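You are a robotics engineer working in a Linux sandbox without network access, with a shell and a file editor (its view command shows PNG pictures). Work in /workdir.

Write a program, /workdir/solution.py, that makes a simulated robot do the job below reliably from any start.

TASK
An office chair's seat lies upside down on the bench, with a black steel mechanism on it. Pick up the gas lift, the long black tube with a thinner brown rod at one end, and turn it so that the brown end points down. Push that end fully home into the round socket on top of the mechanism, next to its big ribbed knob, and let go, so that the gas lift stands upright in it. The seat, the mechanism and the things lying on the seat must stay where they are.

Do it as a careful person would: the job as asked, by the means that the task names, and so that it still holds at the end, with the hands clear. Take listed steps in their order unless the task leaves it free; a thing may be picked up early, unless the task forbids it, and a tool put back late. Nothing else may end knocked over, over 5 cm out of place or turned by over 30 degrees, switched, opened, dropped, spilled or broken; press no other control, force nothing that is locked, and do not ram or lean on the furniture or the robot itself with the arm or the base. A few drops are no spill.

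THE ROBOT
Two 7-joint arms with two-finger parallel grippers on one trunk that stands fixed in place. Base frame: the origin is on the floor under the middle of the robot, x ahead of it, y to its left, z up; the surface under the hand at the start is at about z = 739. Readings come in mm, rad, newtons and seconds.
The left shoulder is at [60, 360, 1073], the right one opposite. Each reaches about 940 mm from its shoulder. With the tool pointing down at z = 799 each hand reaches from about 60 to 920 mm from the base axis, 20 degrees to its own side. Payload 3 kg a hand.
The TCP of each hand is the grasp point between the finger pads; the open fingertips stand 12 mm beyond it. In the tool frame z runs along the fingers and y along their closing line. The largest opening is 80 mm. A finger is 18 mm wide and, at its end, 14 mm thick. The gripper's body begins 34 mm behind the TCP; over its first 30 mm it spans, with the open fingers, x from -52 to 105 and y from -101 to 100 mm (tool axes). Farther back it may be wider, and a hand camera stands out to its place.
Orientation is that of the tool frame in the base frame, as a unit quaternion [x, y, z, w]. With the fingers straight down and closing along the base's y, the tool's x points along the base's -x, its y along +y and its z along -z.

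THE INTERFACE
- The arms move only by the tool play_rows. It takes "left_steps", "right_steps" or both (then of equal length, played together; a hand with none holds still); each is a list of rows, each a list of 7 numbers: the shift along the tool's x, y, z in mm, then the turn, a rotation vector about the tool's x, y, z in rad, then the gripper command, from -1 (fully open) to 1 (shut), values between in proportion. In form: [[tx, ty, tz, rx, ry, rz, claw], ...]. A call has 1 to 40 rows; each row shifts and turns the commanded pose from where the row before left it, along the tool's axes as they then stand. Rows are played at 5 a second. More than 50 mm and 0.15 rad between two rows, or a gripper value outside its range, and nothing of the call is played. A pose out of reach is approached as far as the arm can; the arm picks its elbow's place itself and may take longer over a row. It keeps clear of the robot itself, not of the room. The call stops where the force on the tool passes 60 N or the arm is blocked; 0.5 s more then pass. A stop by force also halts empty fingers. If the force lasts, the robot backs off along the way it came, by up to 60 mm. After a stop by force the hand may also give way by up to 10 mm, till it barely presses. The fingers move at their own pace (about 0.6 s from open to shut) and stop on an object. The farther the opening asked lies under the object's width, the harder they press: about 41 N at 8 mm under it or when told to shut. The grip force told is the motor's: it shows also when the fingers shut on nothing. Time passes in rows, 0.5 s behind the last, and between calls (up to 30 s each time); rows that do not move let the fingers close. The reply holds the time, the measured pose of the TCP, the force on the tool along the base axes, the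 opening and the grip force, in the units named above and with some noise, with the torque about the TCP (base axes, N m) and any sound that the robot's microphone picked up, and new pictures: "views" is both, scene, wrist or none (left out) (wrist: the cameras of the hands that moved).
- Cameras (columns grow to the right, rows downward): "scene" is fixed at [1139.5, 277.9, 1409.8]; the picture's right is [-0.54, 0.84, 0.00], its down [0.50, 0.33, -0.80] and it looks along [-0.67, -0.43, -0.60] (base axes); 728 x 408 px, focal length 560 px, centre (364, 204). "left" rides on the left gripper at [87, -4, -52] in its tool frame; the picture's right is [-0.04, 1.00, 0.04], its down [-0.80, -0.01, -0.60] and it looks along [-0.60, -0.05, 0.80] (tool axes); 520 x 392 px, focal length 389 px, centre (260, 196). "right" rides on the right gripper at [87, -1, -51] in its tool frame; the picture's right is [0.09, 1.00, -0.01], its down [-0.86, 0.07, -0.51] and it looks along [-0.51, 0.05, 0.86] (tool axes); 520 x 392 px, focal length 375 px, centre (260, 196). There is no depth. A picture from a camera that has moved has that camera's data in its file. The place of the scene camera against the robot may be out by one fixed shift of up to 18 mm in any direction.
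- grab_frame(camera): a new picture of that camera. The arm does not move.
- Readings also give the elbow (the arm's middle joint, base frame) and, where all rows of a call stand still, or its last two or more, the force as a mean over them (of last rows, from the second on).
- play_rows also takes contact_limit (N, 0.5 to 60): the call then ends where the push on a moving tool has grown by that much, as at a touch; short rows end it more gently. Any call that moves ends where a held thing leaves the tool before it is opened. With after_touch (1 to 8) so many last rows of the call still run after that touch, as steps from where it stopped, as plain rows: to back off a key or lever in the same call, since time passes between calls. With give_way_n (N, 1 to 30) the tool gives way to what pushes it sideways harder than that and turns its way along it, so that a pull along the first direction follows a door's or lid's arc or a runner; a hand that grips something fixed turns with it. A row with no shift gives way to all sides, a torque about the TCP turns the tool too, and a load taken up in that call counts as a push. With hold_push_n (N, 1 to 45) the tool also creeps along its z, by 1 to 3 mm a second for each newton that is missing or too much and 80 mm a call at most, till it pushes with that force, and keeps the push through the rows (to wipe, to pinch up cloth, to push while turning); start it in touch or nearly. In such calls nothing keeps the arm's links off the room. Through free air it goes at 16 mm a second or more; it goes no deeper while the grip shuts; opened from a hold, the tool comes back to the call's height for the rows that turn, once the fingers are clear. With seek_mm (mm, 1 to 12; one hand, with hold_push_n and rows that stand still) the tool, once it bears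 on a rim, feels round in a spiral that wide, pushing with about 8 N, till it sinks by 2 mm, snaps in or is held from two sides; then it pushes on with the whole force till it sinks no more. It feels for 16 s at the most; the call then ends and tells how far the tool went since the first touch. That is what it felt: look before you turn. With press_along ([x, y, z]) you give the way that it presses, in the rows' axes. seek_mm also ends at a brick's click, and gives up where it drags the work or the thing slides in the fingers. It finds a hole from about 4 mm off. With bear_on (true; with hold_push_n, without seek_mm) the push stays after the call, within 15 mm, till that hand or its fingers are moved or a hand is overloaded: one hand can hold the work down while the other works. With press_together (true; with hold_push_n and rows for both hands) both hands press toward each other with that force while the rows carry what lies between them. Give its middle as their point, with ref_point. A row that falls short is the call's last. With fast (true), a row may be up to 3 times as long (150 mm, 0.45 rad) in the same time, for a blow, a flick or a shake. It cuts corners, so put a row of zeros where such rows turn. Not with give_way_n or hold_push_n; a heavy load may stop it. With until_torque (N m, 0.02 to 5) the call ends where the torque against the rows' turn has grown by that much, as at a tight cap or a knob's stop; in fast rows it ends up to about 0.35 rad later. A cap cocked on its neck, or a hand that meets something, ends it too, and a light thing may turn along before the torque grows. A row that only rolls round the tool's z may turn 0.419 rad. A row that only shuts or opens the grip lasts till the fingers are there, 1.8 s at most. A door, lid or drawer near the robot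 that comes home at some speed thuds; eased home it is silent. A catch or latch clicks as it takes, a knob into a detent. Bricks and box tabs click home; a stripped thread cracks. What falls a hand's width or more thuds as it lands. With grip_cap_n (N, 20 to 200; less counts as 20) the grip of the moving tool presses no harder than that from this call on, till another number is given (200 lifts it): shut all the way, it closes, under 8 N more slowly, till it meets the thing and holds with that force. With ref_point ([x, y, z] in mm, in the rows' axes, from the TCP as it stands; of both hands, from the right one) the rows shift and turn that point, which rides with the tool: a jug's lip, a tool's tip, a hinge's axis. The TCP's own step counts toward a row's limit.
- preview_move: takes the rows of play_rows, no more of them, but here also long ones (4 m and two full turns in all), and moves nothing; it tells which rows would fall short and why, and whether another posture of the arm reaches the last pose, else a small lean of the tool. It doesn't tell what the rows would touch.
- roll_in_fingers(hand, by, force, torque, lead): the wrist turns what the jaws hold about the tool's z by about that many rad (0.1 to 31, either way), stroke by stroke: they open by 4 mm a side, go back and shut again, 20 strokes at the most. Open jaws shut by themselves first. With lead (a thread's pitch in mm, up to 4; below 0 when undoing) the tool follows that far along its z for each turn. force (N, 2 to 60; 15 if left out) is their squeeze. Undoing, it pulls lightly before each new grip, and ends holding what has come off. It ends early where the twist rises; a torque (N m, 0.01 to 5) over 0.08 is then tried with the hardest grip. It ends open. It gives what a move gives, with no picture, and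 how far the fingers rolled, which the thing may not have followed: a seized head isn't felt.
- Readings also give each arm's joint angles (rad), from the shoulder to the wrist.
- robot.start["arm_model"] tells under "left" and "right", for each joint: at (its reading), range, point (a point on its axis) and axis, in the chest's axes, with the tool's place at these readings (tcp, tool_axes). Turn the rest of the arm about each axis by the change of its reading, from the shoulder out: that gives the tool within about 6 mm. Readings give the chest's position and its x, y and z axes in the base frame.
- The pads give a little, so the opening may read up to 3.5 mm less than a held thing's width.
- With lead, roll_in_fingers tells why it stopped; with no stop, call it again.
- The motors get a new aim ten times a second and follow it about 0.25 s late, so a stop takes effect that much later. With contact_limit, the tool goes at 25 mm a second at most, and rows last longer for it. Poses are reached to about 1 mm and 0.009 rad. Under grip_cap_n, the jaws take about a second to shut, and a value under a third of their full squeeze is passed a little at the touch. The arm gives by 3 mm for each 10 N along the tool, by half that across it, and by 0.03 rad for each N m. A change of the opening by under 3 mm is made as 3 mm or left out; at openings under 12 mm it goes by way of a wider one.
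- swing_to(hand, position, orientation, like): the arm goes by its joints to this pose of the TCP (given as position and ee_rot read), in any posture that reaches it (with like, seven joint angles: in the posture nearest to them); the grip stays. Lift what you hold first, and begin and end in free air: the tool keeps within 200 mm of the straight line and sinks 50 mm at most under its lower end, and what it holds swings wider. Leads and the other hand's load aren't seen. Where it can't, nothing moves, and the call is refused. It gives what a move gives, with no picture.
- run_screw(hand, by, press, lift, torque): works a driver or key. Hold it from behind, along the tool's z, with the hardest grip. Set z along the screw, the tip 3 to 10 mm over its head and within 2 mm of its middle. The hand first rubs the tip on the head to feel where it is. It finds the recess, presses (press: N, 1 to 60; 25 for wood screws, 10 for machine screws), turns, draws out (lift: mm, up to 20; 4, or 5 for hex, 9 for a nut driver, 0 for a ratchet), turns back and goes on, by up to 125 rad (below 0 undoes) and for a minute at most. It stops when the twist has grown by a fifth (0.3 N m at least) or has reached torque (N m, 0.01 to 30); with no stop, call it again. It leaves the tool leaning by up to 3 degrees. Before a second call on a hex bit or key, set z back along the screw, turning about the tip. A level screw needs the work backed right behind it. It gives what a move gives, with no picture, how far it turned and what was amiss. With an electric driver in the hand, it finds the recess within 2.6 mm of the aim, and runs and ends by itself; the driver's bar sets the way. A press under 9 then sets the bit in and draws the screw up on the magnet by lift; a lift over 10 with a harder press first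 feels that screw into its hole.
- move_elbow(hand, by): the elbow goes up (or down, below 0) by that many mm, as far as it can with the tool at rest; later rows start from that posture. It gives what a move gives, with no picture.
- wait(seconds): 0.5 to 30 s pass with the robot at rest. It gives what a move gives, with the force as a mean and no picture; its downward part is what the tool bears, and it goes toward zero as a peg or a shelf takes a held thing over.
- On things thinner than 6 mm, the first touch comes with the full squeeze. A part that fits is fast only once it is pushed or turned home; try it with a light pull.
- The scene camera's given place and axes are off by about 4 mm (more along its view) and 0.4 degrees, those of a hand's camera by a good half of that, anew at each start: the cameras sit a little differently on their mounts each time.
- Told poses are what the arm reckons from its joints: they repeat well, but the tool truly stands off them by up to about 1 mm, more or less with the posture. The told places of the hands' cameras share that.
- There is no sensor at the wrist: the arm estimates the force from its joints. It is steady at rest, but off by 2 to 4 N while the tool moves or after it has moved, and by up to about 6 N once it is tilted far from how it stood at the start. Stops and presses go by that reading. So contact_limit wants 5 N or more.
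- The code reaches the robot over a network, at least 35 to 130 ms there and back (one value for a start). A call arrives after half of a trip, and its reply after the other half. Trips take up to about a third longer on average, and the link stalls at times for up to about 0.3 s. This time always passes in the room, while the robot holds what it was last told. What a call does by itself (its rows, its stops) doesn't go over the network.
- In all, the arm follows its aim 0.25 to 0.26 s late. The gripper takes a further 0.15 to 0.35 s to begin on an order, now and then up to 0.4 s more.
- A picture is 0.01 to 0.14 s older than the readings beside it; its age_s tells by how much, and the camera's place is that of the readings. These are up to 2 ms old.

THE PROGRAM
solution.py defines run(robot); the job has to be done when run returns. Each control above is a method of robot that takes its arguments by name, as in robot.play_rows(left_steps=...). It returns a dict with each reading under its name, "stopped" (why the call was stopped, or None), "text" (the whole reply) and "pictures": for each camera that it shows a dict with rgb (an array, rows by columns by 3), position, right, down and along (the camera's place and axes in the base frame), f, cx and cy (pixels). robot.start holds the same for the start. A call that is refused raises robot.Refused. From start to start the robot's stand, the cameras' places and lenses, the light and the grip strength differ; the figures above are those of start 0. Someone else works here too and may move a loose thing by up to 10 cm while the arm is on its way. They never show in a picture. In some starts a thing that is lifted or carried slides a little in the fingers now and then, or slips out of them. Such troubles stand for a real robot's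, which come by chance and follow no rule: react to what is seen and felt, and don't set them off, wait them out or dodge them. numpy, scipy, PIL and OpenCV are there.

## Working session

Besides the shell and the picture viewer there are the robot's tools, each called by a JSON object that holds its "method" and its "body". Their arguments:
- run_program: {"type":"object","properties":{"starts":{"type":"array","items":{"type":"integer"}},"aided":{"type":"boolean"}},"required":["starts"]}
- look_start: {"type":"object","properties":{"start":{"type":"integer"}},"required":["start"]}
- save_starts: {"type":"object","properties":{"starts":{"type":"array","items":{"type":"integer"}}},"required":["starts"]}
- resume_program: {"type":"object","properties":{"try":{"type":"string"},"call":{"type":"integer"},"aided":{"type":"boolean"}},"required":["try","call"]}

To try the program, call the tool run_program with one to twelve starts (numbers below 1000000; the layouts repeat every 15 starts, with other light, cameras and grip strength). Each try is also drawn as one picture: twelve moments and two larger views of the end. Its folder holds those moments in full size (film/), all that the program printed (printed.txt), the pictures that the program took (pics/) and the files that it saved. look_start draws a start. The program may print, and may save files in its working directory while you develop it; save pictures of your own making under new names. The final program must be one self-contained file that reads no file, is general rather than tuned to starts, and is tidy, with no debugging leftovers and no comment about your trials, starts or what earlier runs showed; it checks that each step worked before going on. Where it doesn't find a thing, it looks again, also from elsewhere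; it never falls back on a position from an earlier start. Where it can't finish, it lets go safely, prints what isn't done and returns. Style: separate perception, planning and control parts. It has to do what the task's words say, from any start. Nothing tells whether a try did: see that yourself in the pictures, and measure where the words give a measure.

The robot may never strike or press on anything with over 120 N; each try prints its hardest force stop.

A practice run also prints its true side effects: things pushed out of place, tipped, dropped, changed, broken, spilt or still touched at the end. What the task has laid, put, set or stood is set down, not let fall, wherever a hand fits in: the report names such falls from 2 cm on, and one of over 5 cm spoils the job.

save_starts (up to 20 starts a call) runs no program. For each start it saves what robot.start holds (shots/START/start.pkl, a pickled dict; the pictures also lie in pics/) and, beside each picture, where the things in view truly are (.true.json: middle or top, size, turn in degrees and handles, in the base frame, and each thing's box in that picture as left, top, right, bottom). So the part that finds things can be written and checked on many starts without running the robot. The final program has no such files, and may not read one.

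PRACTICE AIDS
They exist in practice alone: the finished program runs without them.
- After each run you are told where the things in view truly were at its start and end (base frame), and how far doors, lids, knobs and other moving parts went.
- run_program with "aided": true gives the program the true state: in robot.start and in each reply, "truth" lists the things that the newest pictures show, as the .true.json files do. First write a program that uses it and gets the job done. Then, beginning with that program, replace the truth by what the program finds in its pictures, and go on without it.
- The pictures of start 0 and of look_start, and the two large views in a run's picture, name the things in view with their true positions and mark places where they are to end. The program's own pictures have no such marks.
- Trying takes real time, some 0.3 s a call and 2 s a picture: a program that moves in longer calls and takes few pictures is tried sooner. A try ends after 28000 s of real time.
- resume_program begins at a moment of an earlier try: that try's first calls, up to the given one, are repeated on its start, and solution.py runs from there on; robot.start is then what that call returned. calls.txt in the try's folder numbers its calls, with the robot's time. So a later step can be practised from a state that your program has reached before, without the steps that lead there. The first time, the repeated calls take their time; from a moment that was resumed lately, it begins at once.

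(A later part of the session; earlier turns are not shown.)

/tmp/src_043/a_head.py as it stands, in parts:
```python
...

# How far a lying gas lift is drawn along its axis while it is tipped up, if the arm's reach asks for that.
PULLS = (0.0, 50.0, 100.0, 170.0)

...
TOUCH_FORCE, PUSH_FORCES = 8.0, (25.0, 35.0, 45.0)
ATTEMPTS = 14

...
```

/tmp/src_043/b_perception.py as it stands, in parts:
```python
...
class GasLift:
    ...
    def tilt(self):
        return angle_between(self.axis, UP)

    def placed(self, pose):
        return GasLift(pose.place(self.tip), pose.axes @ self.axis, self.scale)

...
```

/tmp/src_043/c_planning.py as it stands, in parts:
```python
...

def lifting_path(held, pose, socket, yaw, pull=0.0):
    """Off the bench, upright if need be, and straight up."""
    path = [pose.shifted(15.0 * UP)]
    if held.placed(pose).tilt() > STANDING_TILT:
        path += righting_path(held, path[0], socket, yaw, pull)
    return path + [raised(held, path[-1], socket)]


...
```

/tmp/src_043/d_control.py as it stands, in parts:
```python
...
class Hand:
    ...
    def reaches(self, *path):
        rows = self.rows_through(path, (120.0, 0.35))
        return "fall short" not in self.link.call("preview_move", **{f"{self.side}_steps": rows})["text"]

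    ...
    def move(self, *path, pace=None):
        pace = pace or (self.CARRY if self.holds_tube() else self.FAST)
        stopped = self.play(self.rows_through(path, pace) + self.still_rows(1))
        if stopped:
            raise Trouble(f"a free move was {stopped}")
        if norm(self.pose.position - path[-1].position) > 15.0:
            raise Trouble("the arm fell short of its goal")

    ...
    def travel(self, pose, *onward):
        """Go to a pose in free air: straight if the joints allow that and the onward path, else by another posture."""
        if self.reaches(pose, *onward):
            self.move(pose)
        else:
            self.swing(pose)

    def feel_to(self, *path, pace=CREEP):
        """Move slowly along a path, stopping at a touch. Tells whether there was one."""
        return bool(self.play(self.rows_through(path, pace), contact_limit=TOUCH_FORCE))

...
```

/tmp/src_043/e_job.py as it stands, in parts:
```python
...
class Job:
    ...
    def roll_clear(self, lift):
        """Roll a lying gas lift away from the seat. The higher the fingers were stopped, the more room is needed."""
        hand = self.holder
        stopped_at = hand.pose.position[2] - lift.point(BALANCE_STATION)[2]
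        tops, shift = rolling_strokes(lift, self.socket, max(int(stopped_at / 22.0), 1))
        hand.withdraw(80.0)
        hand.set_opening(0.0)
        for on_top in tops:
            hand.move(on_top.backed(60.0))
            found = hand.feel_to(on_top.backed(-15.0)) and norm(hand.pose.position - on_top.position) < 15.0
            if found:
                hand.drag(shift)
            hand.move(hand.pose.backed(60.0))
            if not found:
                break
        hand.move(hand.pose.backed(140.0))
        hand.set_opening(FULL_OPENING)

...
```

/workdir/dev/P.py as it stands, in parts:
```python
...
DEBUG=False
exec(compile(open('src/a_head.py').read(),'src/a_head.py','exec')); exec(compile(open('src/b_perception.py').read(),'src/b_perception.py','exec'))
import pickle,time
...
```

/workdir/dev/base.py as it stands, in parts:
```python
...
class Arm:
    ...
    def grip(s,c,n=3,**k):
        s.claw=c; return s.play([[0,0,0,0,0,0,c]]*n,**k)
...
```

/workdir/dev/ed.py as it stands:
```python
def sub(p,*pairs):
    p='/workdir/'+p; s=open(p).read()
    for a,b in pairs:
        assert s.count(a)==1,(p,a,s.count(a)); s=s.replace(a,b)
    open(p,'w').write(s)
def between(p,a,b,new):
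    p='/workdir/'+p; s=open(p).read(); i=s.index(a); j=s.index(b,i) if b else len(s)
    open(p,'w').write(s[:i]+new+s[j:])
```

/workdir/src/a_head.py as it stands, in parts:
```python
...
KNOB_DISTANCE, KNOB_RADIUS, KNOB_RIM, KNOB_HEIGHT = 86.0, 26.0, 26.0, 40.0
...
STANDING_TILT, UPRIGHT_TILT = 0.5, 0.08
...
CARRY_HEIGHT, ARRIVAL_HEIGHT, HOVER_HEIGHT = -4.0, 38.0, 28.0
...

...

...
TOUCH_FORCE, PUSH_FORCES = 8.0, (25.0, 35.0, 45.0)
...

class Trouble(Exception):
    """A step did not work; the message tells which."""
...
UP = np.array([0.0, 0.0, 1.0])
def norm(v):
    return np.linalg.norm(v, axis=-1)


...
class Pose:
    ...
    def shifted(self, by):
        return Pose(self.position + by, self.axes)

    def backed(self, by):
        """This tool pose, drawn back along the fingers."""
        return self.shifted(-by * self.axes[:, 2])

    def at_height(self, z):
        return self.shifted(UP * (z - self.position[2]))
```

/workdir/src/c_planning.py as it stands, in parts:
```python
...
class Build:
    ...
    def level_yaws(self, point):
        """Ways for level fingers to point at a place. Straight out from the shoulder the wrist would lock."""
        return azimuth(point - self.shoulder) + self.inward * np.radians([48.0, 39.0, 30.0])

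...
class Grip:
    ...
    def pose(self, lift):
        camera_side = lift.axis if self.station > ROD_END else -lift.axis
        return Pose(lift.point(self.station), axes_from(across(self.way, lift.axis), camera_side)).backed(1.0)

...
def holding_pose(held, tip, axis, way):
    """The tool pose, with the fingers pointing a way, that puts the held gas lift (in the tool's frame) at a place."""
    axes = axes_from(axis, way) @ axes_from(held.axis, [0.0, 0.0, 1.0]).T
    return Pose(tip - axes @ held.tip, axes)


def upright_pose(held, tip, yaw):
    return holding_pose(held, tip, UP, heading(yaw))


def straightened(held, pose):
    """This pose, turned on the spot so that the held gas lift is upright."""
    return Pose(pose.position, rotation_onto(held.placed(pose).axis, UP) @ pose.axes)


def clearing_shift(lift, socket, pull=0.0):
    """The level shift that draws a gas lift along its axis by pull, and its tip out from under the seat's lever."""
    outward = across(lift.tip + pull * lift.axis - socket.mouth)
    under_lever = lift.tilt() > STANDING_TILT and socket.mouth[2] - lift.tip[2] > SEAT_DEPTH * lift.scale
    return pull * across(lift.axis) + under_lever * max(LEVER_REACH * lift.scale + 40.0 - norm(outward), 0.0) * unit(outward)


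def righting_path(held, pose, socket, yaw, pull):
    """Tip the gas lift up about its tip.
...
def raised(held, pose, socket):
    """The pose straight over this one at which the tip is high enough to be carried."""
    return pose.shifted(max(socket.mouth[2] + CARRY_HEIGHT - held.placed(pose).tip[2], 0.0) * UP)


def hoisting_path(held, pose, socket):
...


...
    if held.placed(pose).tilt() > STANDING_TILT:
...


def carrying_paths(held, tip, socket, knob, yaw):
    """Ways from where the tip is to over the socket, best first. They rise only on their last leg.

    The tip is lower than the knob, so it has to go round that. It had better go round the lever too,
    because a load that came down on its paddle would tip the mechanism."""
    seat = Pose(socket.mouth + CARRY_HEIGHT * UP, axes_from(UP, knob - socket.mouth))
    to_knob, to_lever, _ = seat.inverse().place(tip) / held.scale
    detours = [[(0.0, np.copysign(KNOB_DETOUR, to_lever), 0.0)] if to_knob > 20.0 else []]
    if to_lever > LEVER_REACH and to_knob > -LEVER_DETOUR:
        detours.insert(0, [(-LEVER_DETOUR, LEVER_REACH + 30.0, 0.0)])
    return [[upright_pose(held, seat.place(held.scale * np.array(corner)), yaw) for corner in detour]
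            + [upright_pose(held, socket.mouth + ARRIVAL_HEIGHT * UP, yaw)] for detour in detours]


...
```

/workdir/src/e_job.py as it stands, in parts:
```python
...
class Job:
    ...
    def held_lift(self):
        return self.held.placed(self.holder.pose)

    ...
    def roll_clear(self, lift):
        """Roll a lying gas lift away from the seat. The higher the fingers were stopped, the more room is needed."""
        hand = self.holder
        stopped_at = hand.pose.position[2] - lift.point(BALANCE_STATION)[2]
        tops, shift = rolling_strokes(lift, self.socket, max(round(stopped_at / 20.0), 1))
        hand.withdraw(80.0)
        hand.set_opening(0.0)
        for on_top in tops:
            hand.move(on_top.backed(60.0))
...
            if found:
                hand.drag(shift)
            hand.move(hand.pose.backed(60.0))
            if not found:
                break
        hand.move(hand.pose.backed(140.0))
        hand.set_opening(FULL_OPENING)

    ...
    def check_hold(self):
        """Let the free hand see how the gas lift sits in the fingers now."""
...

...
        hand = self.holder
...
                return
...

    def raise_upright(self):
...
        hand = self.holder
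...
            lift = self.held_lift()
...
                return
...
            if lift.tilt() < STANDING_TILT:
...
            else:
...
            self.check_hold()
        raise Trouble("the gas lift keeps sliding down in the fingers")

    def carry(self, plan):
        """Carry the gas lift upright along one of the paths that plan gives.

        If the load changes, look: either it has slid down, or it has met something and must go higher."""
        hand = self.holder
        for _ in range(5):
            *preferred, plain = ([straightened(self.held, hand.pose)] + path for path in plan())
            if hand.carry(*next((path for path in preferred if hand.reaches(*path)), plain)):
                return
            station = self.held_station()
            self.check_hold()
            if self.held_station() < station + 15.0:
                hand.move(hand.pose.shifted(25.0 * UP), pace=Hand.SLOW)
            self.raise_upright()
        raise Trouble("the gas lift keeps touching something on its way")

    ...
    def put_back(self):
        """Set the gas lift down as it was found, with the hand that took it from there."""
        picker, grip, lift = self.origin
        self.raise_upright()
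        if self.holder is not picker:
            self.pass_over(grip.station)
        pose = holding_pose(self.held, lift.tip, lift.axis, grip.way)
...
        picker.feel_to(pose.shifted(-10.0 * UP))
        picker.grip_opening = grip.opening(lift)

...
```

```bash
cd /workdir && cp -r src /tmp/src_043 && python - <<'E'
import sys; sys.path.insert(0,'dev')
from ed import *
sub('src/a_head.py',("ATTEMPTS = 14","ATTEMPTS = 20"))
sub('src/e_job.py',
("max(int(stopped_at / 22.0), 1)","max(round(stopped_at / 20.0), 1)"),
("found = hand.feel_to(on_top.backed(-15.0)) and norm(hand.pose.position - on_top.position) < 15.0",
 "found = hand.feel_to(on_top.backed(-25.0)) and hand.pose.position[2] < on_top.position[2] + 15.0"))
between('src/e_job.py','    def raise_upright(self):','    def carry(self, plan):','''    def turn_upright(self):
        """Turn the gas lift brown end down: close over the bench if the arm can do that, else in free air."""
        hand = self.holder
        yaws = hand.build.level_yaws(self.held_lift().tip)
        for pull, yaw in product(PULLS, yaws):
            path = righting_path(self.held, hand.pose, self.socket, yaw, pull)
            if hand.reaches(*path, raised(self.held, path[-1], self.socket)):
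                hand.move(*path)
                return
        hand.move(*hoisting_path(self.held, hand.pose, self.socket))
        hand.travel(upright_pose(self.held, hand.pose.at_height(self.socket.mouth[2] + KNOB_HEIGHT).position, yaws[0]))

    def raise_upright(self):
        """Hold the gas lift brown end down, its tip higher than the lever. It may shift in the fingers at each stage."""
        hand = self.holder
        for _ in range(7):
            lift = self.held_lift()
            if lift.tilt() < STANDING_TILT and lift.tip[2] > self.socket.mouth[2] + CARRY_HEIGHT - 10.0:
                return
            hand.move(hand.pose.shifted(LIFT_OFF * UP), pace=Hand.SLOW)
            if lift.tilt() < STANDING_TILT:
                upright = straightened(self.held, hand.pose)
                hand.move(upright, raised(self.held, upright, self.socket))
            else:
                self.turn_upright()
            self.check_hold()
        raise Trouble("the gas lift keeps sliding down in the fingers")

''')
between('src/e_job.py','        pose = holding_pose(self.held, lift.tip, lift.axis, grip.way)','        picker.feel_to(pose.shifted(-10.0 * UP))','''        pose = holding_pose(self.held, lift.tip, lift.axis, grip.way)
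        picker.move(*returning_path(self.held, pose, self.socket, picker.build.level_yaws(lift.tip)[0]))
''')
between('src/c_planning.py','def lifting_path(','def carrying_paths(','''def hoisting_path(held, pose, socket):
    """Clear of the lever and straight up, for an arm that can only turn the gas lift in free air."""
    clear = pose.shifted(clearing_shift(held.placed(pose), socket))
    return [clear, raised(held, clear, socket).shifted(KNOB_HEIGHT * UP)]


def returning_path(held, pose, socket, yaw):
    """The way back down to just over the pose at which the gas lift was picked up."""
    path = [pose.shifted(LIFT_OFF * UP)]
    if held.placed(pose).tilt() > STANDING_TILT:
        path += righting_path(held, path[0], socket, yaw, 0.0)
    return [raised(held, path[-1], socket)] + path[::-1]


''')
sub('src/a_head.py',('''# How far a lying gas lift is drawn along its axis while it is tipped up, if the arm's reach asks for that.
PULLS = (0.0, 50.0, 100.0, 170.0)''','''# How far the gas lift is raised before it is turned, and drawn along its axis meanwhile if the arm's reach asks for it.
LIFT_OFF, PULLS = 15.0, (0.0, 50.0, 100.0, 170.0)'''))
E
grep -n "lifting_path" src/*; ./mk.sh dev/wrap.py; awk 'length>125{print FILENAME": "FNR": "length}' src/*.py
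```

```text
1349 solution.py
src/b_perception.py: 137: 129
src/b_perception.py: 147: 128
src/b_perception.py: 284: 128
```

{"method": "run_program", "body": {"starts": [222,223,224,226,227,229,230,233,235,236,237,238]}}

```text
start 222: the program ran to its end; ended at 108 s after 83 calls; force stops 0; side effects: none; picture: runs/044_start222/film.png
truly, at the start (base frame, mm): tilt housing middle [697.0, 194.0, 836.0], turned to -0.0 degrees (shut 0.0, open 10.0); tilt tension knob middle [650.0, 191.0, 892.0], turned to 0.0 degrees (shut 0.0, open 720.0); machine screw middle [685.0, 282.0, 809.0], turned 83.0 degrees; chair tilt mechanism middle [717.0, 196.0, 825.0], turned -86.0 degrees; machine screw middle [602.0, 135.0, 815.0], turned -86.0 degrees; gas lift outer tube middle [508.0, -169.0, 751.0], slid to -0.0 (shut 0.0, open 105.0); chair seat middle [712.0, 195.0, 771.0], turned -86.0 degrees; long cross-head screwdriver middle [595.0, 74.0, 817.0], turned -10.0 degrees; seat height lever middle [752.0, -21.0, 851.0], turned to -0.0 degrees (shut 0.0, open 9.0); gas lift middle [698.0, -157.0, 751.0], turned -86.0 degrees
truly, at the end (base frame, mm): tilt housing middle [696.0, 194.0, 836.0], turned to -0.0 degrees (shut 0.0, open 10.0); gas lift outer tube middle [742.0, 197.0, 1135.0], slid to -0.0 (shut 0.0, open 105.0); gas lift middle [742.0, 197.0, 945.0], turned -171.0 degrees; seat height lever middle [752.0, -21.0, 851.0], turned to -0.0 degrees (shut 0.0, open 9.0); tilt tension knob middle [650.0, 191.0, 892.0], turned to 0.0 degrees (shut 0.0, open 720.0); long cross-head screwdriver middle [595.0, 74.0, 817.0], turned -10.0 degrees; machine screw middle [601.0, 135.0, 815.0], turned -86.0 degrees; chair tilt mechanism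 middle [717.0, 196.0, 825.0], turned -86.0 degrees; machine screw middle [685.0, 282.0, 809.0], turned 83.0 degrees; chair seat middle [712.0, 195.0, 771.0], turned -86.0 degrees
truly, parts that move: tilt housing turns from 0 (shut) to 10 (open) degrees: -0 at the start, -0 to -0 on the way, -0 at the end; tilt tension knob turns from 0 (shut) to 720 (open) degrees: 0 at the start, 0 to 0 on the way, 0 at the end; gas lift outer tube slides from 0 (shut) to 105 (open) mm: -0 at the start, -0 to -0 on the way, -0 at the end; seat height lever turns from 0 (shut) to 9 (open) degrees: -0 at the start, -0 to -0 on the way, -0 at the end; castor wheel turns from 0 (shut) to 360 (open) degrees: 0 at the start, 0 to 0 on the way, 0 at the end
Done: the gas lift stands in the socket, pushed home.

start 223: the program ran to its end; ended at 195 s after 169 calls; force stops 0; side effects: none; picture: runs/044_start223/film.png
truly, at the start (base frame, mm): tilt housing middle [733.0, 73.0, 836.0], turned to -0.0 degrees (shut 0.0, open 10.0); tilt tension knob middle [687.0, 76.0, 891.0], turned to 0.0 degrees (shut 0.0, open 720.0); machine screw middle [732.0, 161.0, 809.0], turned 76.0 degrees; chair tilt mechanism middle [753.0, 72.0, 824.0], turned -94.0 degrees; machine screw middle [631.0, 26.0, 814.0], turned -94.0 degrees; seat height lever middle [761.0, -146.0, 851.0], turned to -0.0 degrees (shut 0.0, open 9.0); chair seat middle [747.0, 71.0, 771.0], turned -94.0 degrees; gas lift outer tube middle [502.0, -261.0, 752.0], slid to -0.0 (shut 0.0, open 104.0); gas lift middle [690.0, -273.0, 752.0], turned -94.0 degrees; long cross-head screwdriver middle [617.0, -33.0, 816.0], turned -18.0 degrees; short cross-head screwdriver middle [663.0, 640.0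, 739.0], turned -94.0 degrees
truly, at the end (base frame, mm): tilt housing middle [732.0, 73.0, 836.0], turned to -0.0 degrees (shut 0.0, open 10.0); gas lift outer tube middle [778.0, 70.0, 1133.0], slid to -0.0 (shut 0.0, open 104.0); gas lift middle [778.0, 70.0, 944.0], turned 178.0 degrees; tilt tension knob middle [687.0, 76.0, 891.0], turned to 0.0 degrees (shut 0.0, open 720.0); machine screw middle [732.0, 161.0, 809.0], turned 76.0 degrees; seat height lever middle [761.0, -146.0, 851.0], turned to -0.0 degrees (shut 0.0, open 9.0); chair tilt mechanism middle [753.0, 72.0, 824.0], turned -94.0 degrees; long cross-head screwdriver middle [617.0, -33.0, 816.0], turned -18.0 degrees; machine screw middle [631.0, 26.0, 814.0], turned -94.0 degrees; chair seat middle [747.0, 71.0, 771.0], turned -94.0 degrees
truly, parts that move: tilt housing turns from 0 (shut) to 10 (open) degrees: -0 at the start, -0 to -0 on the way, -0 at the end; tilt tension knob turns from 0 (shut) to 720 (open) degrees: 0 at the start, 0 to 0 on the way, 0 at the end; seat height lever turns from 0 (shut) to 9 (open) degrees: -0 at the start, -0 to -0 on the way, -0 at the end; gas lift outer tube slides from 0 (shut) to 104 (open) mm: -0 at the start, -0 to -0 on the way, -0 at the end; castor wheel turns from 0 (shut) to 360 (open) degrees: 0 at the start, 0 to 0 on the way, 0 at the end
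Setback: the gas lift slipped out of the fingers.
Done: the gas lift stands in the socket, pushed home.

start 224: the program ran to its end; ended at 348 s after 282 calls; force stops 0; side effects: washer on the floor; washer was pushed out of place; oil can was pushed out of place; washer was pushed out of place; picture: runs/044_start224/film.png
truly, at the start (base frame, mm): tilt housing middle [712.0, 88.0, 857.0], turned to -0.0 degrees (shut 0.0, open 10.0); gas lift outer tube middle [760.0, -277.0, 1034.0], slid to -0.0 (shut 0.0, open 107.0); tilt tension knob middle [665.0, 90.0, 914.0], turned to 0.0 degrees (shut 0.0, open 720.0); machine screw middle [711.0, 178.0, 829.0], turned 76.0 degrees; gas lift middle [760.0, -277.0, 840.0], turned -88.0 degrees; chair tilt mechanism middle [733.0, 87.0, 845.0], turned -93.0 degrees; seat height lever middle [742.0, -136.0, 872.0], turned to -0.0 degrees (shut 0.0, open 9.0); chair seat middle [728.0, 86.0, 790.0], turned -93.0 degrees; long cross-head screwdriver middle [595.0, -21.0, 837.0], turned -18.0 degrees; sponge middle [725.0, -551.0, 761.0]; oil can middle [951.0, -375.0, 843.0], turned 180.0 degrees
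truly, at the end (base frame, mm): tilt housing middle [713.0, 88.0, 857.0], turned to -0.0 degrees (shut 0.0, open 10.0); gas lift outer tube middle [760.0, 85.0, 1161.0], slid to -0.0 (shut 0.0, open 107.0); gas lift middle [760.0, 85.0, 967.0], turned 55.0 degrees; seat height lever middle [743.0, -137.0, 872.0], turned to -0.0 degrees (shut 0.0, open 9.0); tilt tension knob middle [666.0, 90.0, 914.0], turned to 0.0 degrees (shut 0.0, open 720.0); long cross-head screwdriver middle [595.0, -21.0, 837.0], turned -18.0 degrees; machine screw middle [711.0, 178.0, 829.0], turned 76.0 degrees; chair tilt mechanism middle [734.0, 86.0, 845.0], turned -93.0 degrees; machine screw middle [609.0, 39.0, 835.0], turned -93.0 degrees; chair seat middle [728.0, 86.0, 790.0], turned -93.0 degrees
truly, parts that move: tilt housing turns from 0 (shut) to 10 (open) degrees: -0 at the start, -0 to -0 on the way, -0 at the end; gas lift outer tube slides from 0 (shut) to 107 (open) mm: -0 at the start, -0 to -0 on the way, -0 at the end; tilt tension knob turns from 0 (shut) to 720 (open) degrees: 0 at the start, 0 to 0 on the way, 0 at the end; seat height lever turns from 0 (shut) to 9 (open) degrees: -0 at the start, -0 to -0 on the way, -0 at the end; castor wheel turns from 0 (shut) to 360 (open) degrees: 0 at the start, 0 to 0 on the way, 0 at the end; castor wheel turns from 0 (shut) to 360 (open) degrees: 0 at the start, 0 to 0 on the way, 0 at the end
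Setback: a free move was stopped in row 7 (right hand): the held thing left the tool; the commanded pose is now the measured one.
Setback: the gas lift slipped out of the fingers.
Setback: the gas lift slipped out of the fingers.
Done: the gas lift stands in the socket, pushed home.

start 226: the program ran to its end; ended at 218 s after 183 calls; force stops 0; side effects: none; picture: runs/044_start226/film.png
truly, at the start (base frame, mm): tilt housing middle [742.0, 202.0, 778.0], turned to -0.0 degrees (shut 0.0, open 10.0); tilt tension knob middle [700.0, 202.0, 830.0], turned to 0.0 degrees (shut 0.0, open 720.0); machine screw middle [736.0, 283.0, 753.0], turned 80.0 degrees; machine screw middle [652.0, 152.0, 759.0], turned -90.0 degrees; chair tilt mechanism middle [761.0, 202.0, 768.0], turned -90.0 degrees; gas lift outer tube middle [553.0, -125.0, 700.0], slid to -0.0 (shut 0.0, open 97.0); chair seat middle [756.0, 202.0, 718.0], turned -90.0 degrees; seat height lever middle [782.0, 1.0, 793.0], turned to -0.0 degrees (shut 0.0, open 9.0); gas lift middle [727.0, -108.0, 700.0], turned -84.0 degrees; long cross-head screwdriver middle [642.0, 97.0, 761.0], turned -14.0 degrees; short cross-head screwdriver middle [642.0, 731.0, 689.0], turned -90.0 degrees
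truly, at the end (base frame, mm): tilt housing middle [742.0, 202.0, 778.0], turned to -0.0 degrees (shut 0.0, open 10.0); gas lift outer tube middle [785.0, 202.0, 1054.0], slid to -0.0 (shut 0.0, open 97.0); gas lift middle [785.0, 202.0, 879.0], turned -111.0 degrees; seat height lever middle [782.0, 1.0, 793.0], turned to -0.0 degrees (shut 0.0, open 9.0); tilt tension knob middle [700.0, 202.0, 830.0], turned to 0.0 degrees (shut 0.0, open 720.0); long cross-head screwdriver middle [642.0, 97.0, 761.0], turned -14.0 degrees; machine screw middle [652.0, 152.0, 759.0], turned -90.0 degrees; chair tilt mechanism middle [761.0, 202.0, 768.0], turned -90.0 degrees; chair seat middle [756.0, 202.0, 718.0], turned -90.0 degrees; machine screw middle [736.0, 283.0, 753.0], turned 80.0 degrees
truly, parts that move: tilt housing turns from 0 (shut) to 10 (open) degrees: -0 at the start, -0 to -0 on the way, -0 at the end; tilt tension knob turns from 0 (shut) to 720 (open) degrees: 0 at the start, 0 to 0 on the way, 0 at the end; gas lift outer tube slides from 0 (shut) to 97 (open) mm: -0 at the start, -0 to -0 on the way, -0 at the end; seat height lever turns from 0 (shut) to 9 (open) degrees: -0 at the start, -0 to -0 on the way, -0 at the end; castor wheel turns from 0 (shut) to 360 (open) degrees: 0 at the start, 0 to 0 on the way, 0 at the end; castor wheel turns from 0 (shut) to 360 (open) degrees: 0 at the start, 0 to 0 on the way, 0 at the end; castor wheel turns from 0 (shut) to 360 (open) degrees: 0 at the start, 0 to 0 on the way, 0 at the end
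Setback: the gas lift slipped out of the fingers.
Setback: the fingers met something on their way round the tube.
Done: the gas lift stands in the socket, pushed home.

start 227: the program ran to its end; ended at 170 s after 153 calls; force stops 0; side effects: none; picture: runs/044_start227/film.png
truly, at the start (base frame, mm): tilt housing middle [757.0, 146.0, 758.0], turned to -0.0 degrees (shut 0.0, open 10.0); tilt tension knob middle [716.0, 146.0, 808.0], turned to 0.0 degrees (shut 0.0, open 720.0); gas lift outer tube middle [566.0, -151.0, 683.0], slid to -0.0 (shut 0.0, open 93.0); machine screw middle [669.0, 99.0, 739.0], turned -91.0 degrees; machine screw middle [753.0, 224.0, 734.0], turned 79.0 degrees; gas lift middle [735.0, -163.0, 683.0], turned -94.0 degrees; long cross-head screwdriver middle [658.0, 46.0, 741.0], turned -15.0 degrees; chair tilt mechanism middle [776.0, 145.0, 748.0], turned -91.0 degrees; seat height lever middle [791.0, -50.0, 772.0], turned to -0.0 degrees (shut 0.0, open 9.0); chair seat middle [771.0, 145.0, 700.0], turned -91.0 degrees
truly, at the end (base frame, mm): tilt housing middle [757.0, 146.0, 758.0], turned to -0.0 degrees (shut 0.0, open 10.0); gas lift outer tube middle [798.0, 145.0, 1025.0], slid to -0.0 (shut 0.0, open 93.0); gas lift middle [798.0, 145.0, 855.0], turned 176.0 degrees; tilt tension knob middle [716.0, 146.0, 808.0], turned to 0.0 degrees (shut 0.0, open 720.0); machine screw middle [753.0, 224.0, 734.0], turned 79.0 degrees; chair tilt mechanism middle [776.0, 145.0, 748.0], turned -91.0 degrees; seat height lever middle [791.0, -50.0, 772.0], turned to -0.0 degrees (shut 0.0, open 9.0); chair seat middle [771.0, 145.0, 700.0], turned -91.0 degrees; long cross-head screwdriver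 middle [658.0, 46.0, 740.0], turned -15.0 degrees; machine screw middle [669.0, 99.0, 739.0], turned -91.0 degrees; left-hand loop armrest middle [864.0, 606.0, 713.0], turned 111.0 degrees
truly, parts that move: tilt housing turns from 0 (shut) to 10 (open) degrees: -0 at the start, -0 to -0 on the way, -0 at the end; tilt tension knob turns from 0 (shut) to 720 (open) degrees: 0 at the start, 0 to 0 on the way, 0 at the end; gas lift outer tube slides from 0 (shut) to 93 (open) mm: -0 at the start, -0 to -0 on the way, -0 at the end; seat height lever turns from 0 (shut) to 9 (open) degrees: -0 at the start, -0 to -0 on the way, -0 at the end; castor wheel turns from 0 (shut) to 360 (open) degrees: -0 at the start, -0 to -0 on the way, -0 at the end; castor wheel turns from 0 (shut) to 360 (open) degrees: -0 at the start, -0 to -0 on the way, -0 at the end
Done: the gas lift stands in the socket, pushed home.

start 229: the program ran to its end; ended at 147 s after 108 calls; force stops 0; side effects: none; picture: runs/044_start229/film.png
truly, at the start (base frame, mm): tilt housing middle [752.0, 185.0, 854.0], turned to -0.0 degrees (shut 0.0, open 10.0); tilt tension knob middle [705.0, 181.0, 911.0], turned to 0.0 degrees (shut 0.0, open 720.0); machine screw middle [656.0, 122.0, 832.0], turned -85.0 degrees; machine screw middle [738.0, 274.0, 826.0], turned 84.0 degrees; kitchen roll middle [702.0, -341.0, 864.0], turned 166.0 degrees; gas lift outer tube middle [861.0, -168.0, 1031.0], slid to -0.0 (shut 0.0, open 107.0); chair tilt mechanism middle [773.0, 187.0, 842.0], turned -85.0 degrees; long cross-head screwdriver middle [650.0, 60.0, 834.0], turned -10.0 degrees; chair seat middle [767.0, 185.0, 787.0], turned -85.0 degrees; seat height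 lever middle [812.0, -34.0, 869.0], turned to -0.0 degrees (shut 0.0, open 9.0)
truly, at the end (base frame, mm): tilt housing middle [752.0, 185.0, 854.0], turned to -0.0 degrees (shut 0.0, open 10.0); gas lift outer tube middle [799.0, 189.0, 1159.0], slid to -0.0 (shut 0.0, open 107.0); gas lift middle [799.0, 189.0, 965.0], turned -27.0 degrees; tilt tension knob middle [705.0, 181.0, 911.0], turned to 0.0 degrees (shut 0.0, open 720.0); long cross-head screwdriver middle [650.0, 60.0, 834.0], turned -10.0 degrees; machine screw middle [738.0, 274.0, 826.0], turned 84.0 degrees; chair tilt mechanism middle [773.0, 187.0, 842.0], turned -85.0 degrees; seat height lever middle [813.0, -34.0, 869.0], turned to -0.0 degrees (shut 0.0, open 9.0); chair seat middle [767.0, 185.0, 787.0], turned -85.0 degrees
truly, parts that move: tilt housing turns from 0 (shut) to 10 (open) degrees: -0 at the start, -0 to -0 on the way, -0 at the end; tilt tension knob turns from 0 (shut) to 720 (open) degrees: 0 at the start, 0 to 0 on the way, 0 at the end; gas lift outer tube slides from 0 (shut) to 107 (open) mm: -0 at the start, -0 to -0 on the way, -0 at the end; seat height lever turns from 0 (shut) to 9 (open) degrees: -0 at the start, -0 to -0 on the way, -0 at the end
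Done: the gas lift stands in the socket, pushed home.

start 230: the program ran to its end; ended at 599 s after 670 calls; force stops 1, the hardest at 61 N; side effects: gas lift tipped; paper roll was pushed out of place; picture: runs/044_start230/film.png
truly, at the start (base frame, mm): tilt housing middle [692.0, 95.0, 868.0], turned to -0.0 degrees (shut 0.0, open 10.0); gas lift outer tube middle [731.0, -269.0, 1045.0], slid to -0.0 (shut 0.0, open 107.0); kitchen roll middle [562.0, -346.0, 878.0], turned -10.0 degrees; tilt tension knob middle [645.0, 101.0, 925.0], turned to 0.0 degrees (shut 0.0, open 720.0); machine screw middle [697.0, 185.0, 840.0], turned 73.0 degrees; seat height lever middle [708.0, -131.0, 884.0], turned to -0.0 degrees (shut 0.0, open 9.0); gas lift middle [731.0, -269.0, 851.0], turned -92.0 degrees; machine screw middle [586.0, 53.0, 846.0], turned -97.0 degrees; chair tilt mechanism middle [713.0, 93.0, 856.0], turned -97.0 degrees; long cross-head screwdriver middle [568.0, -6.0, 849.0], turned -21.0 degrees; chair seat middle [707.0, 93.0, 801.0], turned -97.0 degrees; sponge middle [636.0, -516.0, 772.0]
truly, at the end (base frame, mm): tilt housing middle [692.0, 95.0, 868.0], turned to -0.0 degrees (shut 0.0, open 10.0); kitchen roll middle [611.0, -325.0, 878.0], turned -10.0 degrees
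truly, parts that move: tilt housing turns from 0 (shut) to 10 (open) degrees: -0 at the start, -0 to -0 on the way, -0 at the end; gas lift outer tube slides from 0 (shut) to 107 (open) mm: -0 at the start, -0 to -0 on the way, -0 at the end; tilt tension knob turns from 0 (shut) to 720 (open) degrees: 0 at the start, 0 to 0 on the way, 0 at the end; seat height lever turns from 0 (shut) to 9 (open) degrees: -0 at the start, -0 to -0 on the way, -0 at the end
Setback: a free move was stopped in row 8 (right hand): the held thing left the tool; the commanded pose is now the measured one.
Setback: a free move was stopped in row 2 (right hand): the force on the tool passed its limit at 61 N (the readings are from after the stop); the commanded pose is now the measured one.
Setback: the gas lift is no longer where it was seen.
Setback: the gas lift is no longer where it was seen.
Setback: the gas lift is no longer where it was seen.
Setback: the gas lift is no longer where it was seen.
Setback: the gas lift is no longer where it was seen.
Setback: the gas lift is no longer where it was seen.
Setback: the gas lift is no longer where it was seen.
Setback: the gas lift is no longer where it was seen.
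Setback: the gas lift is no longer where it was seen.
Setback: the gas lift is no longer where it was seen.
Setback: the gas lift is no longer where it was seen.
Setback: the gas lift is no longer where it was seen.
Setback: the gas lift is no longer where it was seen.
Setback: the gas lift is no longer where it was seen.
Setback: the gas lift is no longer where it was seen.
Setback: the gas lift is no longer where it was seen.
Setback: the gas lift is no longer where it was seen.
Setback: the gas lift is no longer where it was seen.
Not done: the gas lift is not home in the socket.

start 233: the program ran to its end; ended at 92 s after 68 calls; force stops 0; side effects: none; picture: runs/044_start233/film.png
truly, at the start (base frame, mm): tilt housing middle [724.0, 52.0, 859.0], turned to -0.0 degrees (shut 0.0, open 10.0); gas lift outer tube middle [766.0, -297.0, 1036.0], slid to -0.0 (shut 0.0, open 107.0); kitchen roll middle [536.0, -429.0, 869.0], turned -85.0 degrees; tilt tension knob middle [677.0, 56.0, 916.0], turned to 0.0 degrees (shut 0.0, open 720.0); seat height lever middle [748.0, -173.0, 875.0], turned to -0.0 degrees (shut 0.0, open 9.0); gas lift middle [766.0, -297.0, 842.0], turned -99.0 degrees; long cross-head screwdriver middle [604.0, -54.0, 840.0], turned -19.0 degrees; machine screw middle [725.0, 141.0, 831.0], turned 75.0 degrees; chair tilt mechanism middle [745.0, 50.0, 847.0], turned -95.0 degrees; machine screw middle [619.0, 6.0, 837.0], turned -95.0 degrees; chair seat middle [739.0, 50.0, 793.0], turned -95.0 degrees; sponge middle [768.0, -545.0, 764.0]
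truly, at the end (base frame, mm): tilt housing middle [724.0, 52.0, 859.0], turned to -0.0 degrees (shut 0.0, open 10.0); gas lift outer tube middle [770.0, 48.0, 1163.0], slid to -0.0 (shut 0.0, open 107.0); tilt tension knob middle [677.0, 55.0, 916.0], turned to 0.0 degrees (shut 0.0, open 720.0); gas lift middle [770.0, 48.0, 970.0], turned -74.0 degrees; machine screw middle [725.0, 141.0, 831.0], turned 75.0 degrees; machine screw middle [619.0, 6.0, 837.0], turned -95.0 degrees; seat height lever middle [748.0, -173.0, 875.0], turned to -0.0 degrees (shut 0.0, open 9.0); chair tilt mechanism middle [745.0, 50.0, 847.0], turned -95.0 degrees; long cross-head screwdriver middle [604.0, -54.0, 840.0], turned -19.0 degrees; chair seat middle [739.0, 50.0, 793.0], turned -95.0 degrees
truly, parts that move: tilt housing turns from 0 (shut) to 10 (open) degrees: -0 at the start, -0 to -0 on the way, -0 at the end; gas lift outer tube slides from 0 (shut) to 107 (open) mm: -0 at the start, -0 to -0 on the way, -0 at the end; tilt tension knob turns from 0 (shut) to 720 (open) degrees: 0 at the start, 0 to 0 on the way, 0 at the end; seat height lever turns from 0 (shut) to 9 (open) degrees: -0 at the start, -0 to -0 on the way, -0 at the end
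Done: the gas lift stands in the socket, pushed home.

start 235: the program ran to its end; ended at 166 s after 128 calls; force stops 0; side effects: none; picture: runs/044_start235/film.png
truly, at the start (base frame, mm): tilt housing middle [835.0, 120.0, 733.0], turned to -0.0 degrees (shut 0.0, open 10.0); gas lift outer tube middle [628.0, -151.0, 658.0], slid to -0.0 (shut 0.0, open 92.0); tilt tension knob middle [795.0, 124.0, 782.0], turned to 0.0 degrees (shut 0.0, open 720.0); machine screw middle [744.0, 82.0, 714.0], turned -96.0 degrees; seat height lever middle [853.0, -75.0, 746.0], turned to -0.0 degrees (shut 0.0, open 9.0); gas lift middle [794.0, -171.0, 658.0], turned -97.0 degrees; long cross-head screwdriver middle [730.0, 30.0, 716.0], turned -20.0 degrees; machine screw middle [838.0, 197.0, 709.0], turned 74.0 degrees; chair tilt mechanism middle [853.0, 118.0, 723.0], turned -96.0 degrees
truly, at the end (base frame, mm): tilt housing middle [835.0, 120.0, 733.0], turned to -0.0 degrees (shut 0.0, open 10.0); gas lift outer tube middle [876.0, 116.0, 996.0], slid to -0.0 (shut 0.0, open 92.0); gas lift middle [876.0, 116.0, 828.0], turned -144.0 degrees; tilt tension knob middle [795.0, 124.0, 782.0], turned to 0.0 degrees (shut 0.0, open 720.0); seat height lever middle [853.0, -75.0, 746.0], turned to -0.0 degrees (shut 0.0, open 9.0); machine screw middle [838.0, 197.0, 709.0], turned 74.0 degrees; long cross-head screwdriver middle [730.0, 30.0, 716.0], turned -20.0 degrees; chair tilt mechanism middle [854.0, 118.0, 723.0], turned -96.0 degrees; machine screw middle [744.0, 82.0, 714.0], turned -96.0 degrees; chair seat middle [848.0, 118.0, 675.0], turned -96.0 degrees
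truly, parts that move: tilt housing turns from 0 (shut) to 10 (open) degrees: -0 at the start, -0 to -0 on the way, -0 at the end; gas lift outer tube slides from 0 (shut) to 92 (open) mm: -0 at the start, -0 to -0 on the way, -0 at the end; tilt tension knob turns from 0 (shut) to 720 (open) degrees: 0 at the start, 0 to 0 on the way, 0 at the end; seat height lever turns from 0 (shut) to 9 (open) degrees: -0 at the start, -0 to -0 on the way, -0 at the end; castor wheel turns from 0 (shut) to 360 (open) degrees: 0 at the start, 0 to 0 on the way, 0 at the end
Done: the gas lift stands in the socket, pushed home.

start 236: the program ran to its end; ended at 161 s after 124 calls; force stops 0; side effects: none; picture: runs/044_start236/film.png
truly, at the start (base frame, mm): tilt housing middle [743.0, 261.0, 740.0], turned to -0.0 degrees (shut 0.0, open 10.0); gas lift outer tube middle [582.0, -75.0, 665.0], slid to -0.0 (shut 0.0, open 93.0); tilt tension knob middle [702.0, 257.0, 789.0], turned to 0.0 degrees (shut 0.0, open 720.0); machine screw middle [661.0, 205.0, 721.0], turned -84.0 degrees; machine screw middle [729.0, 338.0, 716.0], turned 86.0 degrees; long cross-head screwdriver middle [657.0, 151.0, 723.0], turned -8.0 degrees; chair tilt mechanism middle [761.0, 263.0, 729.0], turned -84.0 degrees; gas lift middle [749.0, -47.0, 665.0], turned -80.0 degrees; seat height lever middle [800.0, 73.0, 753.0], turned to -0.0 degrees (shut 0.0, open 9.0); chair seat middle [756.0, 262.0, 682.0], turned -84.0 degrees
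truly, at the end (base frame, mm): tilt housing middle [743.0, 261.0, 740.0], turned to -0.0 degrees (shut 0.0, open 10.0); gas lift outer tube middle [783.0, 265.0, 1005.0], slid to -0.0 (shut 0.0, open 93.0); gas lift middle [783.0, 265.0, 836.0], turned -134.0 degrees; tilt tension knob middle [702.0, 257.0, 789.0], turned to 0.0 degrees (shut 0.0, open 720.0); machine screw middle [729.0, 338.0, 716.0], turned 86.0 degrees; machine screw middle [661.0, 205.0, 721.0], turned -84.0 degrees; long cross-head screwdriver middle [657.0, 151.0, 723.0], turned -8.0 degrees; chair tilt mechanism middle [761.0, 263.0, 729.0], turned -84.0 degrees; seat height lever middle [800.0, 73.0, 753.0], turned to -0.0 degrees (shut 0.0, open 9.0); chair seat middle [756.0, 262.0, 682.0], turned -84.0 degrees
truly, parts that move: tilt housing turns from 0 (shut) to 10 (open) degrees: -0 at the start, -0 to -0 on the way, -0 at the end; gas lift outer tube slides from 0 (shut) to 93 (open) mm: -0 at the start, -0 to -0 on the way, -0 at the end; tilt tension knob turns from 0 (shut) to 720 (open) degrees: 0 at the start, 0 to 0 on the way, 0 at the end; seat height lever turns from 0 (shut) to 9 (open) degrees: -0 at the start, -0 to -0 on the way, -0 at the end; castor wheel turns from 0 (shut) to 360 (open) degrees: -0 at the start, -0 to -0 on the way, -0 at the end; castor wheel turns from 0 (shut) to 360 (open) degrees: -0 at the start, -0 to -0 on the way, -0 at the end; castor wheel turns from 0 (shut) to 360 (open) degrees: -0 at the start, -0 to -0 on the way, -0 at the end
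Done: the gas lift stands in the socket, pushed home.

start 237: the program ran to its end; ended at 115 s after 87 calls; force stops 0; side effects: none; picture: runs/044_start237/film.png
truly, at the start (base frame, mm): tilt housing middle [697.0, 194.0, 836.0], turned to -0.0 degrees (shut 0.0, open 10.0); tilt tension knob middle [650.0, 191.0, 892.0], turned to 0.0 degrees (shut 0.0, open 720.0); seat height lever middle [752.0, -21.0, 851.0], turned to -0.0 degrees (shut 0.0, open 9.0); machine screw middle [602.0, 135.0, 815.0], turned -86.0 degrees; gas lift middle [698.0, -157.0, 751.0], turned -86.0 degrees; machine screw middle [685.0, 282.0, 809.0], turned 83.0 degrees; chair tilt mechanism middle [717.0, 196.0, 825.0], turned -86.0 degrees; long cross-head screwdriver middle [595.0, 74.0, 817.0], turned -10.0 degrees; gas lift outer tube middle [508.0, -169.0, 751.0], slid to -0.0 (shut 0.0, open 105.0); chair seat middle [712.0, 195.0, 771.0], turned -86.0 degrees; sponge middle [871.0, -430.0, 742.0]
truly, at the end (base frame, mm): tilt housing middle [697.0, 194.0, 836.0], turned to -0.0 degrees (shut 0.0, open 10.0); gas lift outer tube middle [742.0, 197.0, 1135.0], slid to -0.0 (shut 0.0, open 105.0); gas lift middle [742.0, 197.0, 945.0], turned -174.0 degrees; seat height lever middle [752.0, -21.0, 851.0], turned to -0.0 degrees (shut 0.0, open 9.0); tilt tension knob middle [650.0, 191.0, 892.0], turned to 0.0 degrees (shut 0.0, open 720.0); long cross-head screwdriver middle [595.0, 74.0, 817.0], turned -10.0 degrees; machine screw middle [602.0, 135.0, 815.0], turned -86.0 degrees; chair tilt mechanism middle [717.0, 196.0, 825.0], turned -86.0 degrees; machine screw middle [685.0, 282.0, 809.0], turned 83.0 degrees; chair seat middle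 [712.0, 195.0, 771.0], turned -86.0 degrees
truly, parts that move: tilt housing turns from 0 (shut) to 10 (open) degrees: -0 at the start, -0 to -0 on the way, -0 at the end; tilt tension knob turns from 0 (shut) to 720 (open) degrees: 0 at the start, 0 to 0 on the way, 0 at the end; seat height lever turns from 0 (shut) to 9 (open) degrees: -0 at the start, -0 to -0 on the way, -0 at the end; gas lift outer tube slides from 0 (shut) to 105 (open) mm: -0 at the start, -0 to -0 on the way, -0 at the end; castor wheel turns from 0 (shut) to 360 (open) degrees: 0 at the start, 0 to 0 on the way, 0 at the end
Done: the gas lift stands in the socket, pushed home.

start 238: the program ran to its end; ended at 114 s after 85 calls; force stops 0; side effects: none; picture: runs/044_start238/film.png
truly, at the start (base frame, mm): tilt housing middle [733.0, 73.0, 836.0], turned to -0.0 degrees (shut 0.0, open 10.0); tilt tension knob middle [687.0, 76.0, 891.0], turned to 0.0 degrees (shut 0.0, open 720.0); gas lift outer tube middle [502.0, -261.0, 752.0], slid to -0.0 (shut 0.0, open 104.0); machine screw middle [732.0, 161.0, 809.0], turned 76.0 degrees; machine screw middle [631.0, 26.0, 814.0], turned -94.0 degrees; seat height lever middle [761.0, -146.0, 851.0], turned to -0.0 degrees (shut 0.0, open 9.0); long cross-head screwdriver middle [617.0, -33.0, 816.0], turned -18.0 degrees; chair tilt mechanism middle [753.0, 72.0, 824.0], turned -94.0 degrees; gas lift middle [690.0, -273.0, 752.0], turned -94.0 degrees; chair seat middle [747.0, 71.0, 771.0], turned -94.0 degrees
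truly, at the end (base frame, mm): tilt housing middle [733.0, 73.0, 836.0], turned to -0.0 degrees (shut 0.0, open 10.0); gas lift outer tube middle [778.0, 70.0, 1133.0], slid to -0.0 (shut 0.0, open 104.0); gas lift middle [778.0, 70.0, 944.0], turned 180.0 degrees; seat height lever middle [761.0, -146.0, 851.0], turned to -0.0 degrees (shut 0.0, open 9.0); tilt tension knob middle [687.0, 76.0, 891.0], turned to 0.0 degrees (shut 0.0, open 720.0); long cross-head screwdriver middle [617.0, -33.0, 816.0], turned -18.0 degrees; machine screw middle [631.0, 26.0, 814.0], turned -94.0 degrees; machine screw middle [732.0, 161.0, 809.0], turned 76.0 degrees; chair tilt mechanism middle [753.0, 72.0, 824.0], turned -94.0 degrees; chair seat middle [747.0, 71.0, 771.0], turned -94.0 degrees
truly, parts that move: tilt housing turns from 0 (shut) to 10 (open) degrees: -0 at the start, -0 to -0 on the way, -0 at the end; tilt tension knob turns from 0 (shut) to 720 (open) degrees: 0 at the start, 0 to 0 on the way, 0 at the end; gas lift outer tube slides from 0 (shut) to 104 (open) mm: -0 at the start, -0 to -0 on the way, -0 at the end; seat height lever turns from 0 (shut) to 9 (open) degrees: -0 at the start, -0 to -0 on the way, -0 at the end; castor wheel turns from 0 (shut) to 360 (open) degrees: 0 at the start, 0 to 0 on the way, 0 at the end
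Done: the gas lift stands in the socket, pushed home.
```

```bash
cd /workdir && for r in 044_start224 044_start230; do echo == $r; dev/T $r "find_gas|follow|locate_held|TROUBLE|thud|raise_upright.* play|carry.* play|take<|clear_empty.* r |swing| pick " 125 | head -${N:-48} | grep -v "^ >> follow lift"; N=30; done
```

```text
== 044_start224
 >> find lift [ 760.03 -276.16 747.21] ax [ 0.47 0.07 57.3 ] k 1.048
24 pick r [ 629.9 -464.6 1195.5] F [-1.2 0.4 -1.3] w 80.1 
33 take<pick r [ 763.1 -275.2 1078.9] F [-0.9 0.3 -2.9] w 52.4 
34 raise_upright r [ 762.1 -275.1 1096.2] F [-1.5 1.1 0.8] w 52.1 
35 raise_upright r [ 762.1 -274.1 1234.3] F [ 1.1 0.9 -3.7] w 42.3 thud LEFT 7
!! TROUBLE a free move was LEFT 7
36 clear_empty_hands wait r [ 762.2 -274.1 1234.3] F [ 1. 0.2 -3.2] w 0.0 
39 clear_empty_hands r [ 762.2 -274.1 1234.3] F [ 0.8 0.3 -3.2] w 79.8 
40 clear_empty_hands r [ 727.6 -323.4 1234.6] F [-0.6 0.2 -2.6] w 79.8 
41 clear_empty_hands r [ 630. -462.5 1235.7] F [-0.4 1.5 -1.4] w 79.8 
43 clear_empty_hands r [ 429.7 -360.5 1253.2] F [ 1.6 0.6 -0.5] w 79.8 
 >> find lift [ 754.54 -280.34 747.65] ax [ 0.2 -0.07 57.3 ] k 1.050
67 pick r [ 621.1 -469.5 1196.4] F [-0.4 1.1 -2.1] w 79.8 
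76 take<pick r [ 755.8 -280.9 1080.3] F [-1.3 0.3 -2.9] w 52.1 
77 raise_upright r [ 755.8 -281.1 1094.2] F [ -0.8 0.4 -11.5] w 52.1 
78 raise_upright r [ 755.3 -280.8 1233.8] F [ -0.7 0.6 -11.5] w 49.3 
 >> locate_held lift [ 747.61 -274.03 840.71] ax [ 0.99 -1.09 57.28] k 1.062
90 raise_upright r [ 754.4 -281. 1250.4] F [ 0.4 -0.3 -1.5] w 20.2 thud LEFT 3
!! TROUBLE the gas lift slipped out of the fingers
91 clear_empty_hands wait r [ 754.5 -281.1 1250.3] F [ 0.3 -0.5 -1.6] w 0.0 
94 clear_empty_hands r [ 754.5 -281.1 1250.3] F [ 0.3 -0.5 -1.6] w 80.1 
95 clear_empty_hands r [ 719.7 -329.5 1250.1] F [ 0. 0.5 -0.8] w 80.1 
96 clear_empty_hands r [ 620.6 -468.5 1249. ] F [-1.8 0.3 -2.4] w 80.1 
98 clear_empty_hands r [ 429.5 -360.4 1252.8] F [ 0.9 -1. 1.5] w 80.1 
 >> find lift [ 748.57 -276.78 747.27] ax [ 0.17 -0.17 57.3 ] k 1.048
122 pick r [ 616.5 -467.2 1195.1] F [ 0.2 1.2 -2.1] w 80.1 
131 take<pick r [ 749.1 -277.9 1079.4] F [-0.3 0.5 -1.7] w 52.1 
132 raise_upright r [ 749.9 -277.7 1094.2] F [ -1.7 0.9 -11.5] w 52.1 
133 raise_upright r [ 749.2 -277.9 1233.2] F [-2. 1.5 -9.2] w 47.0 
 >> locate_held lift [ 746.67 -274.61 817.66] ax [ 0.18 -0.62 57.3 ] k 1.062
145 raise_upright r [ 749.3 -278. 1248.3] F [ -0.2 -2. -11.9] w 47.3 
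146 raise_upright r [ 749.3 -277.3 1313.5] F [-1.3 0.8 -2.8] w 18.2 thud LEFT 5
!! TROUBLE the gas lift slipped out of the fingers
147 clear_empty_hands wait r [ 749.2 -277.3 1313.6] F [-1.4 0.5 -2.5] w 0.0 thud 
150 clear_empty_hands r [ 749.2 -277.4 1313.6] F [-1.4 0.5 -2.5] w 79.5 
151 clear_empty_hands r [ 714.2 -326.5 1313.7] F [-1.8 0.2 -0.7] w 79.5 
152 clear_empty_hands r [ 616.7 -466.1 1314.4] F [-0.2 -0.7 -1.6] w 79.5 
154 clear_empty_hands r [ 429.9 -359.5 1253.3] F [ 1.8 -0.6 -0.6] w 79.5 
 >> find lift [ 760.18 -236.57 760.29] ax [ 32.07 -47.45 1.88] k 1.095
== 044_start230
 >> find lift [ 725.34 -268.03 764.89] ax [ 1.23 0.03 57.29] k 1.026
24 pick r [ 602.2 -461. 1204.8] F [-2.4 3. 1. ] w 79.9 
33 take<pick r [ 729.9 -269.9 1089.6] F [-1.4 1.8 2.7] w 52.4 
34 raise_upright r [ 730. -269.4 1107.3] F [-1.8 1.8 6.8] w 52.4 
35 raise_upright r [ 730.6 -268.9 1248.2] F [-0.9 4. 2.5] w 42.2 thud LEFT 8
!! TROUBLE a free move was LEFT 8
36 clear_empty_hands wait r [ 730.7 -268.8 1248.2] F [-0.7 3.4 2.3] w 0.0 
39 clear_empty_hands r [ 730.7 -268.8 1248.2] F [-0.7 3.5 1.7] w 79.9 
40 clear_empty_hands r [ 697. -318.6 1249. ] F [-2.1 2.8 2.8] w 79.9 
41 clear_empty_hands r [ 601.3 -459.3 1250.3] F [0.7 4. 2.5] w 79.9 
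43 clear_empty_hands r [ 429.7 -360.3 1253.6] F [ 0.1 -0.6 0.1] w 79.9 
 >> find lift [ 752.96 -259.58 792.48] ax [-56.98 5.76 -1.79] k 1.013
67 pick r [ 542.2 -279.7 1016.9] F [ 2.3 -0.7 5.1] w 79.9 
!! TROUBLE a free move was STOP 2
72 clear_empty_hands wait r [ 547.7 -276.6 1006.2] F [ 0.8 0. 16.3] w 67.7 
76 clear_empty_hands r [ 429.1 -360.7 1252.6] F [0.6 0.9 1.4] w 68.0 
 >> find lift [ 752.91 -259.31 792.11] ax [-56.99 5.76 -1.33] k 1.015
100 pick r [ 544.5 -280.2 1017.6] F [1.6 1.2 2.7] w 68.0 
 >> follow None
!! TROUBLE the gas lift is no longer where it was seen
105 clear_empty_hands wait r [ 543.8 -277.3 1003. ] F [1. 0.5 0.2] w 68.0 
109 clear_empty_hands r [ 430.4 -360.4 1253.6] F [ 0.5 -0.7 0.6] w 68.0 
 >> find lift [ 752.54 -258.9 793.21] ax [-56.99 5.74 -1.64] k 1.011
133 pick r [ 543. -278.4 1015.5] F [0.2 0.3 0.8] w 68.0 
 >> follow None
!! TROUBLE the gas lift is no longer where it was seen
```

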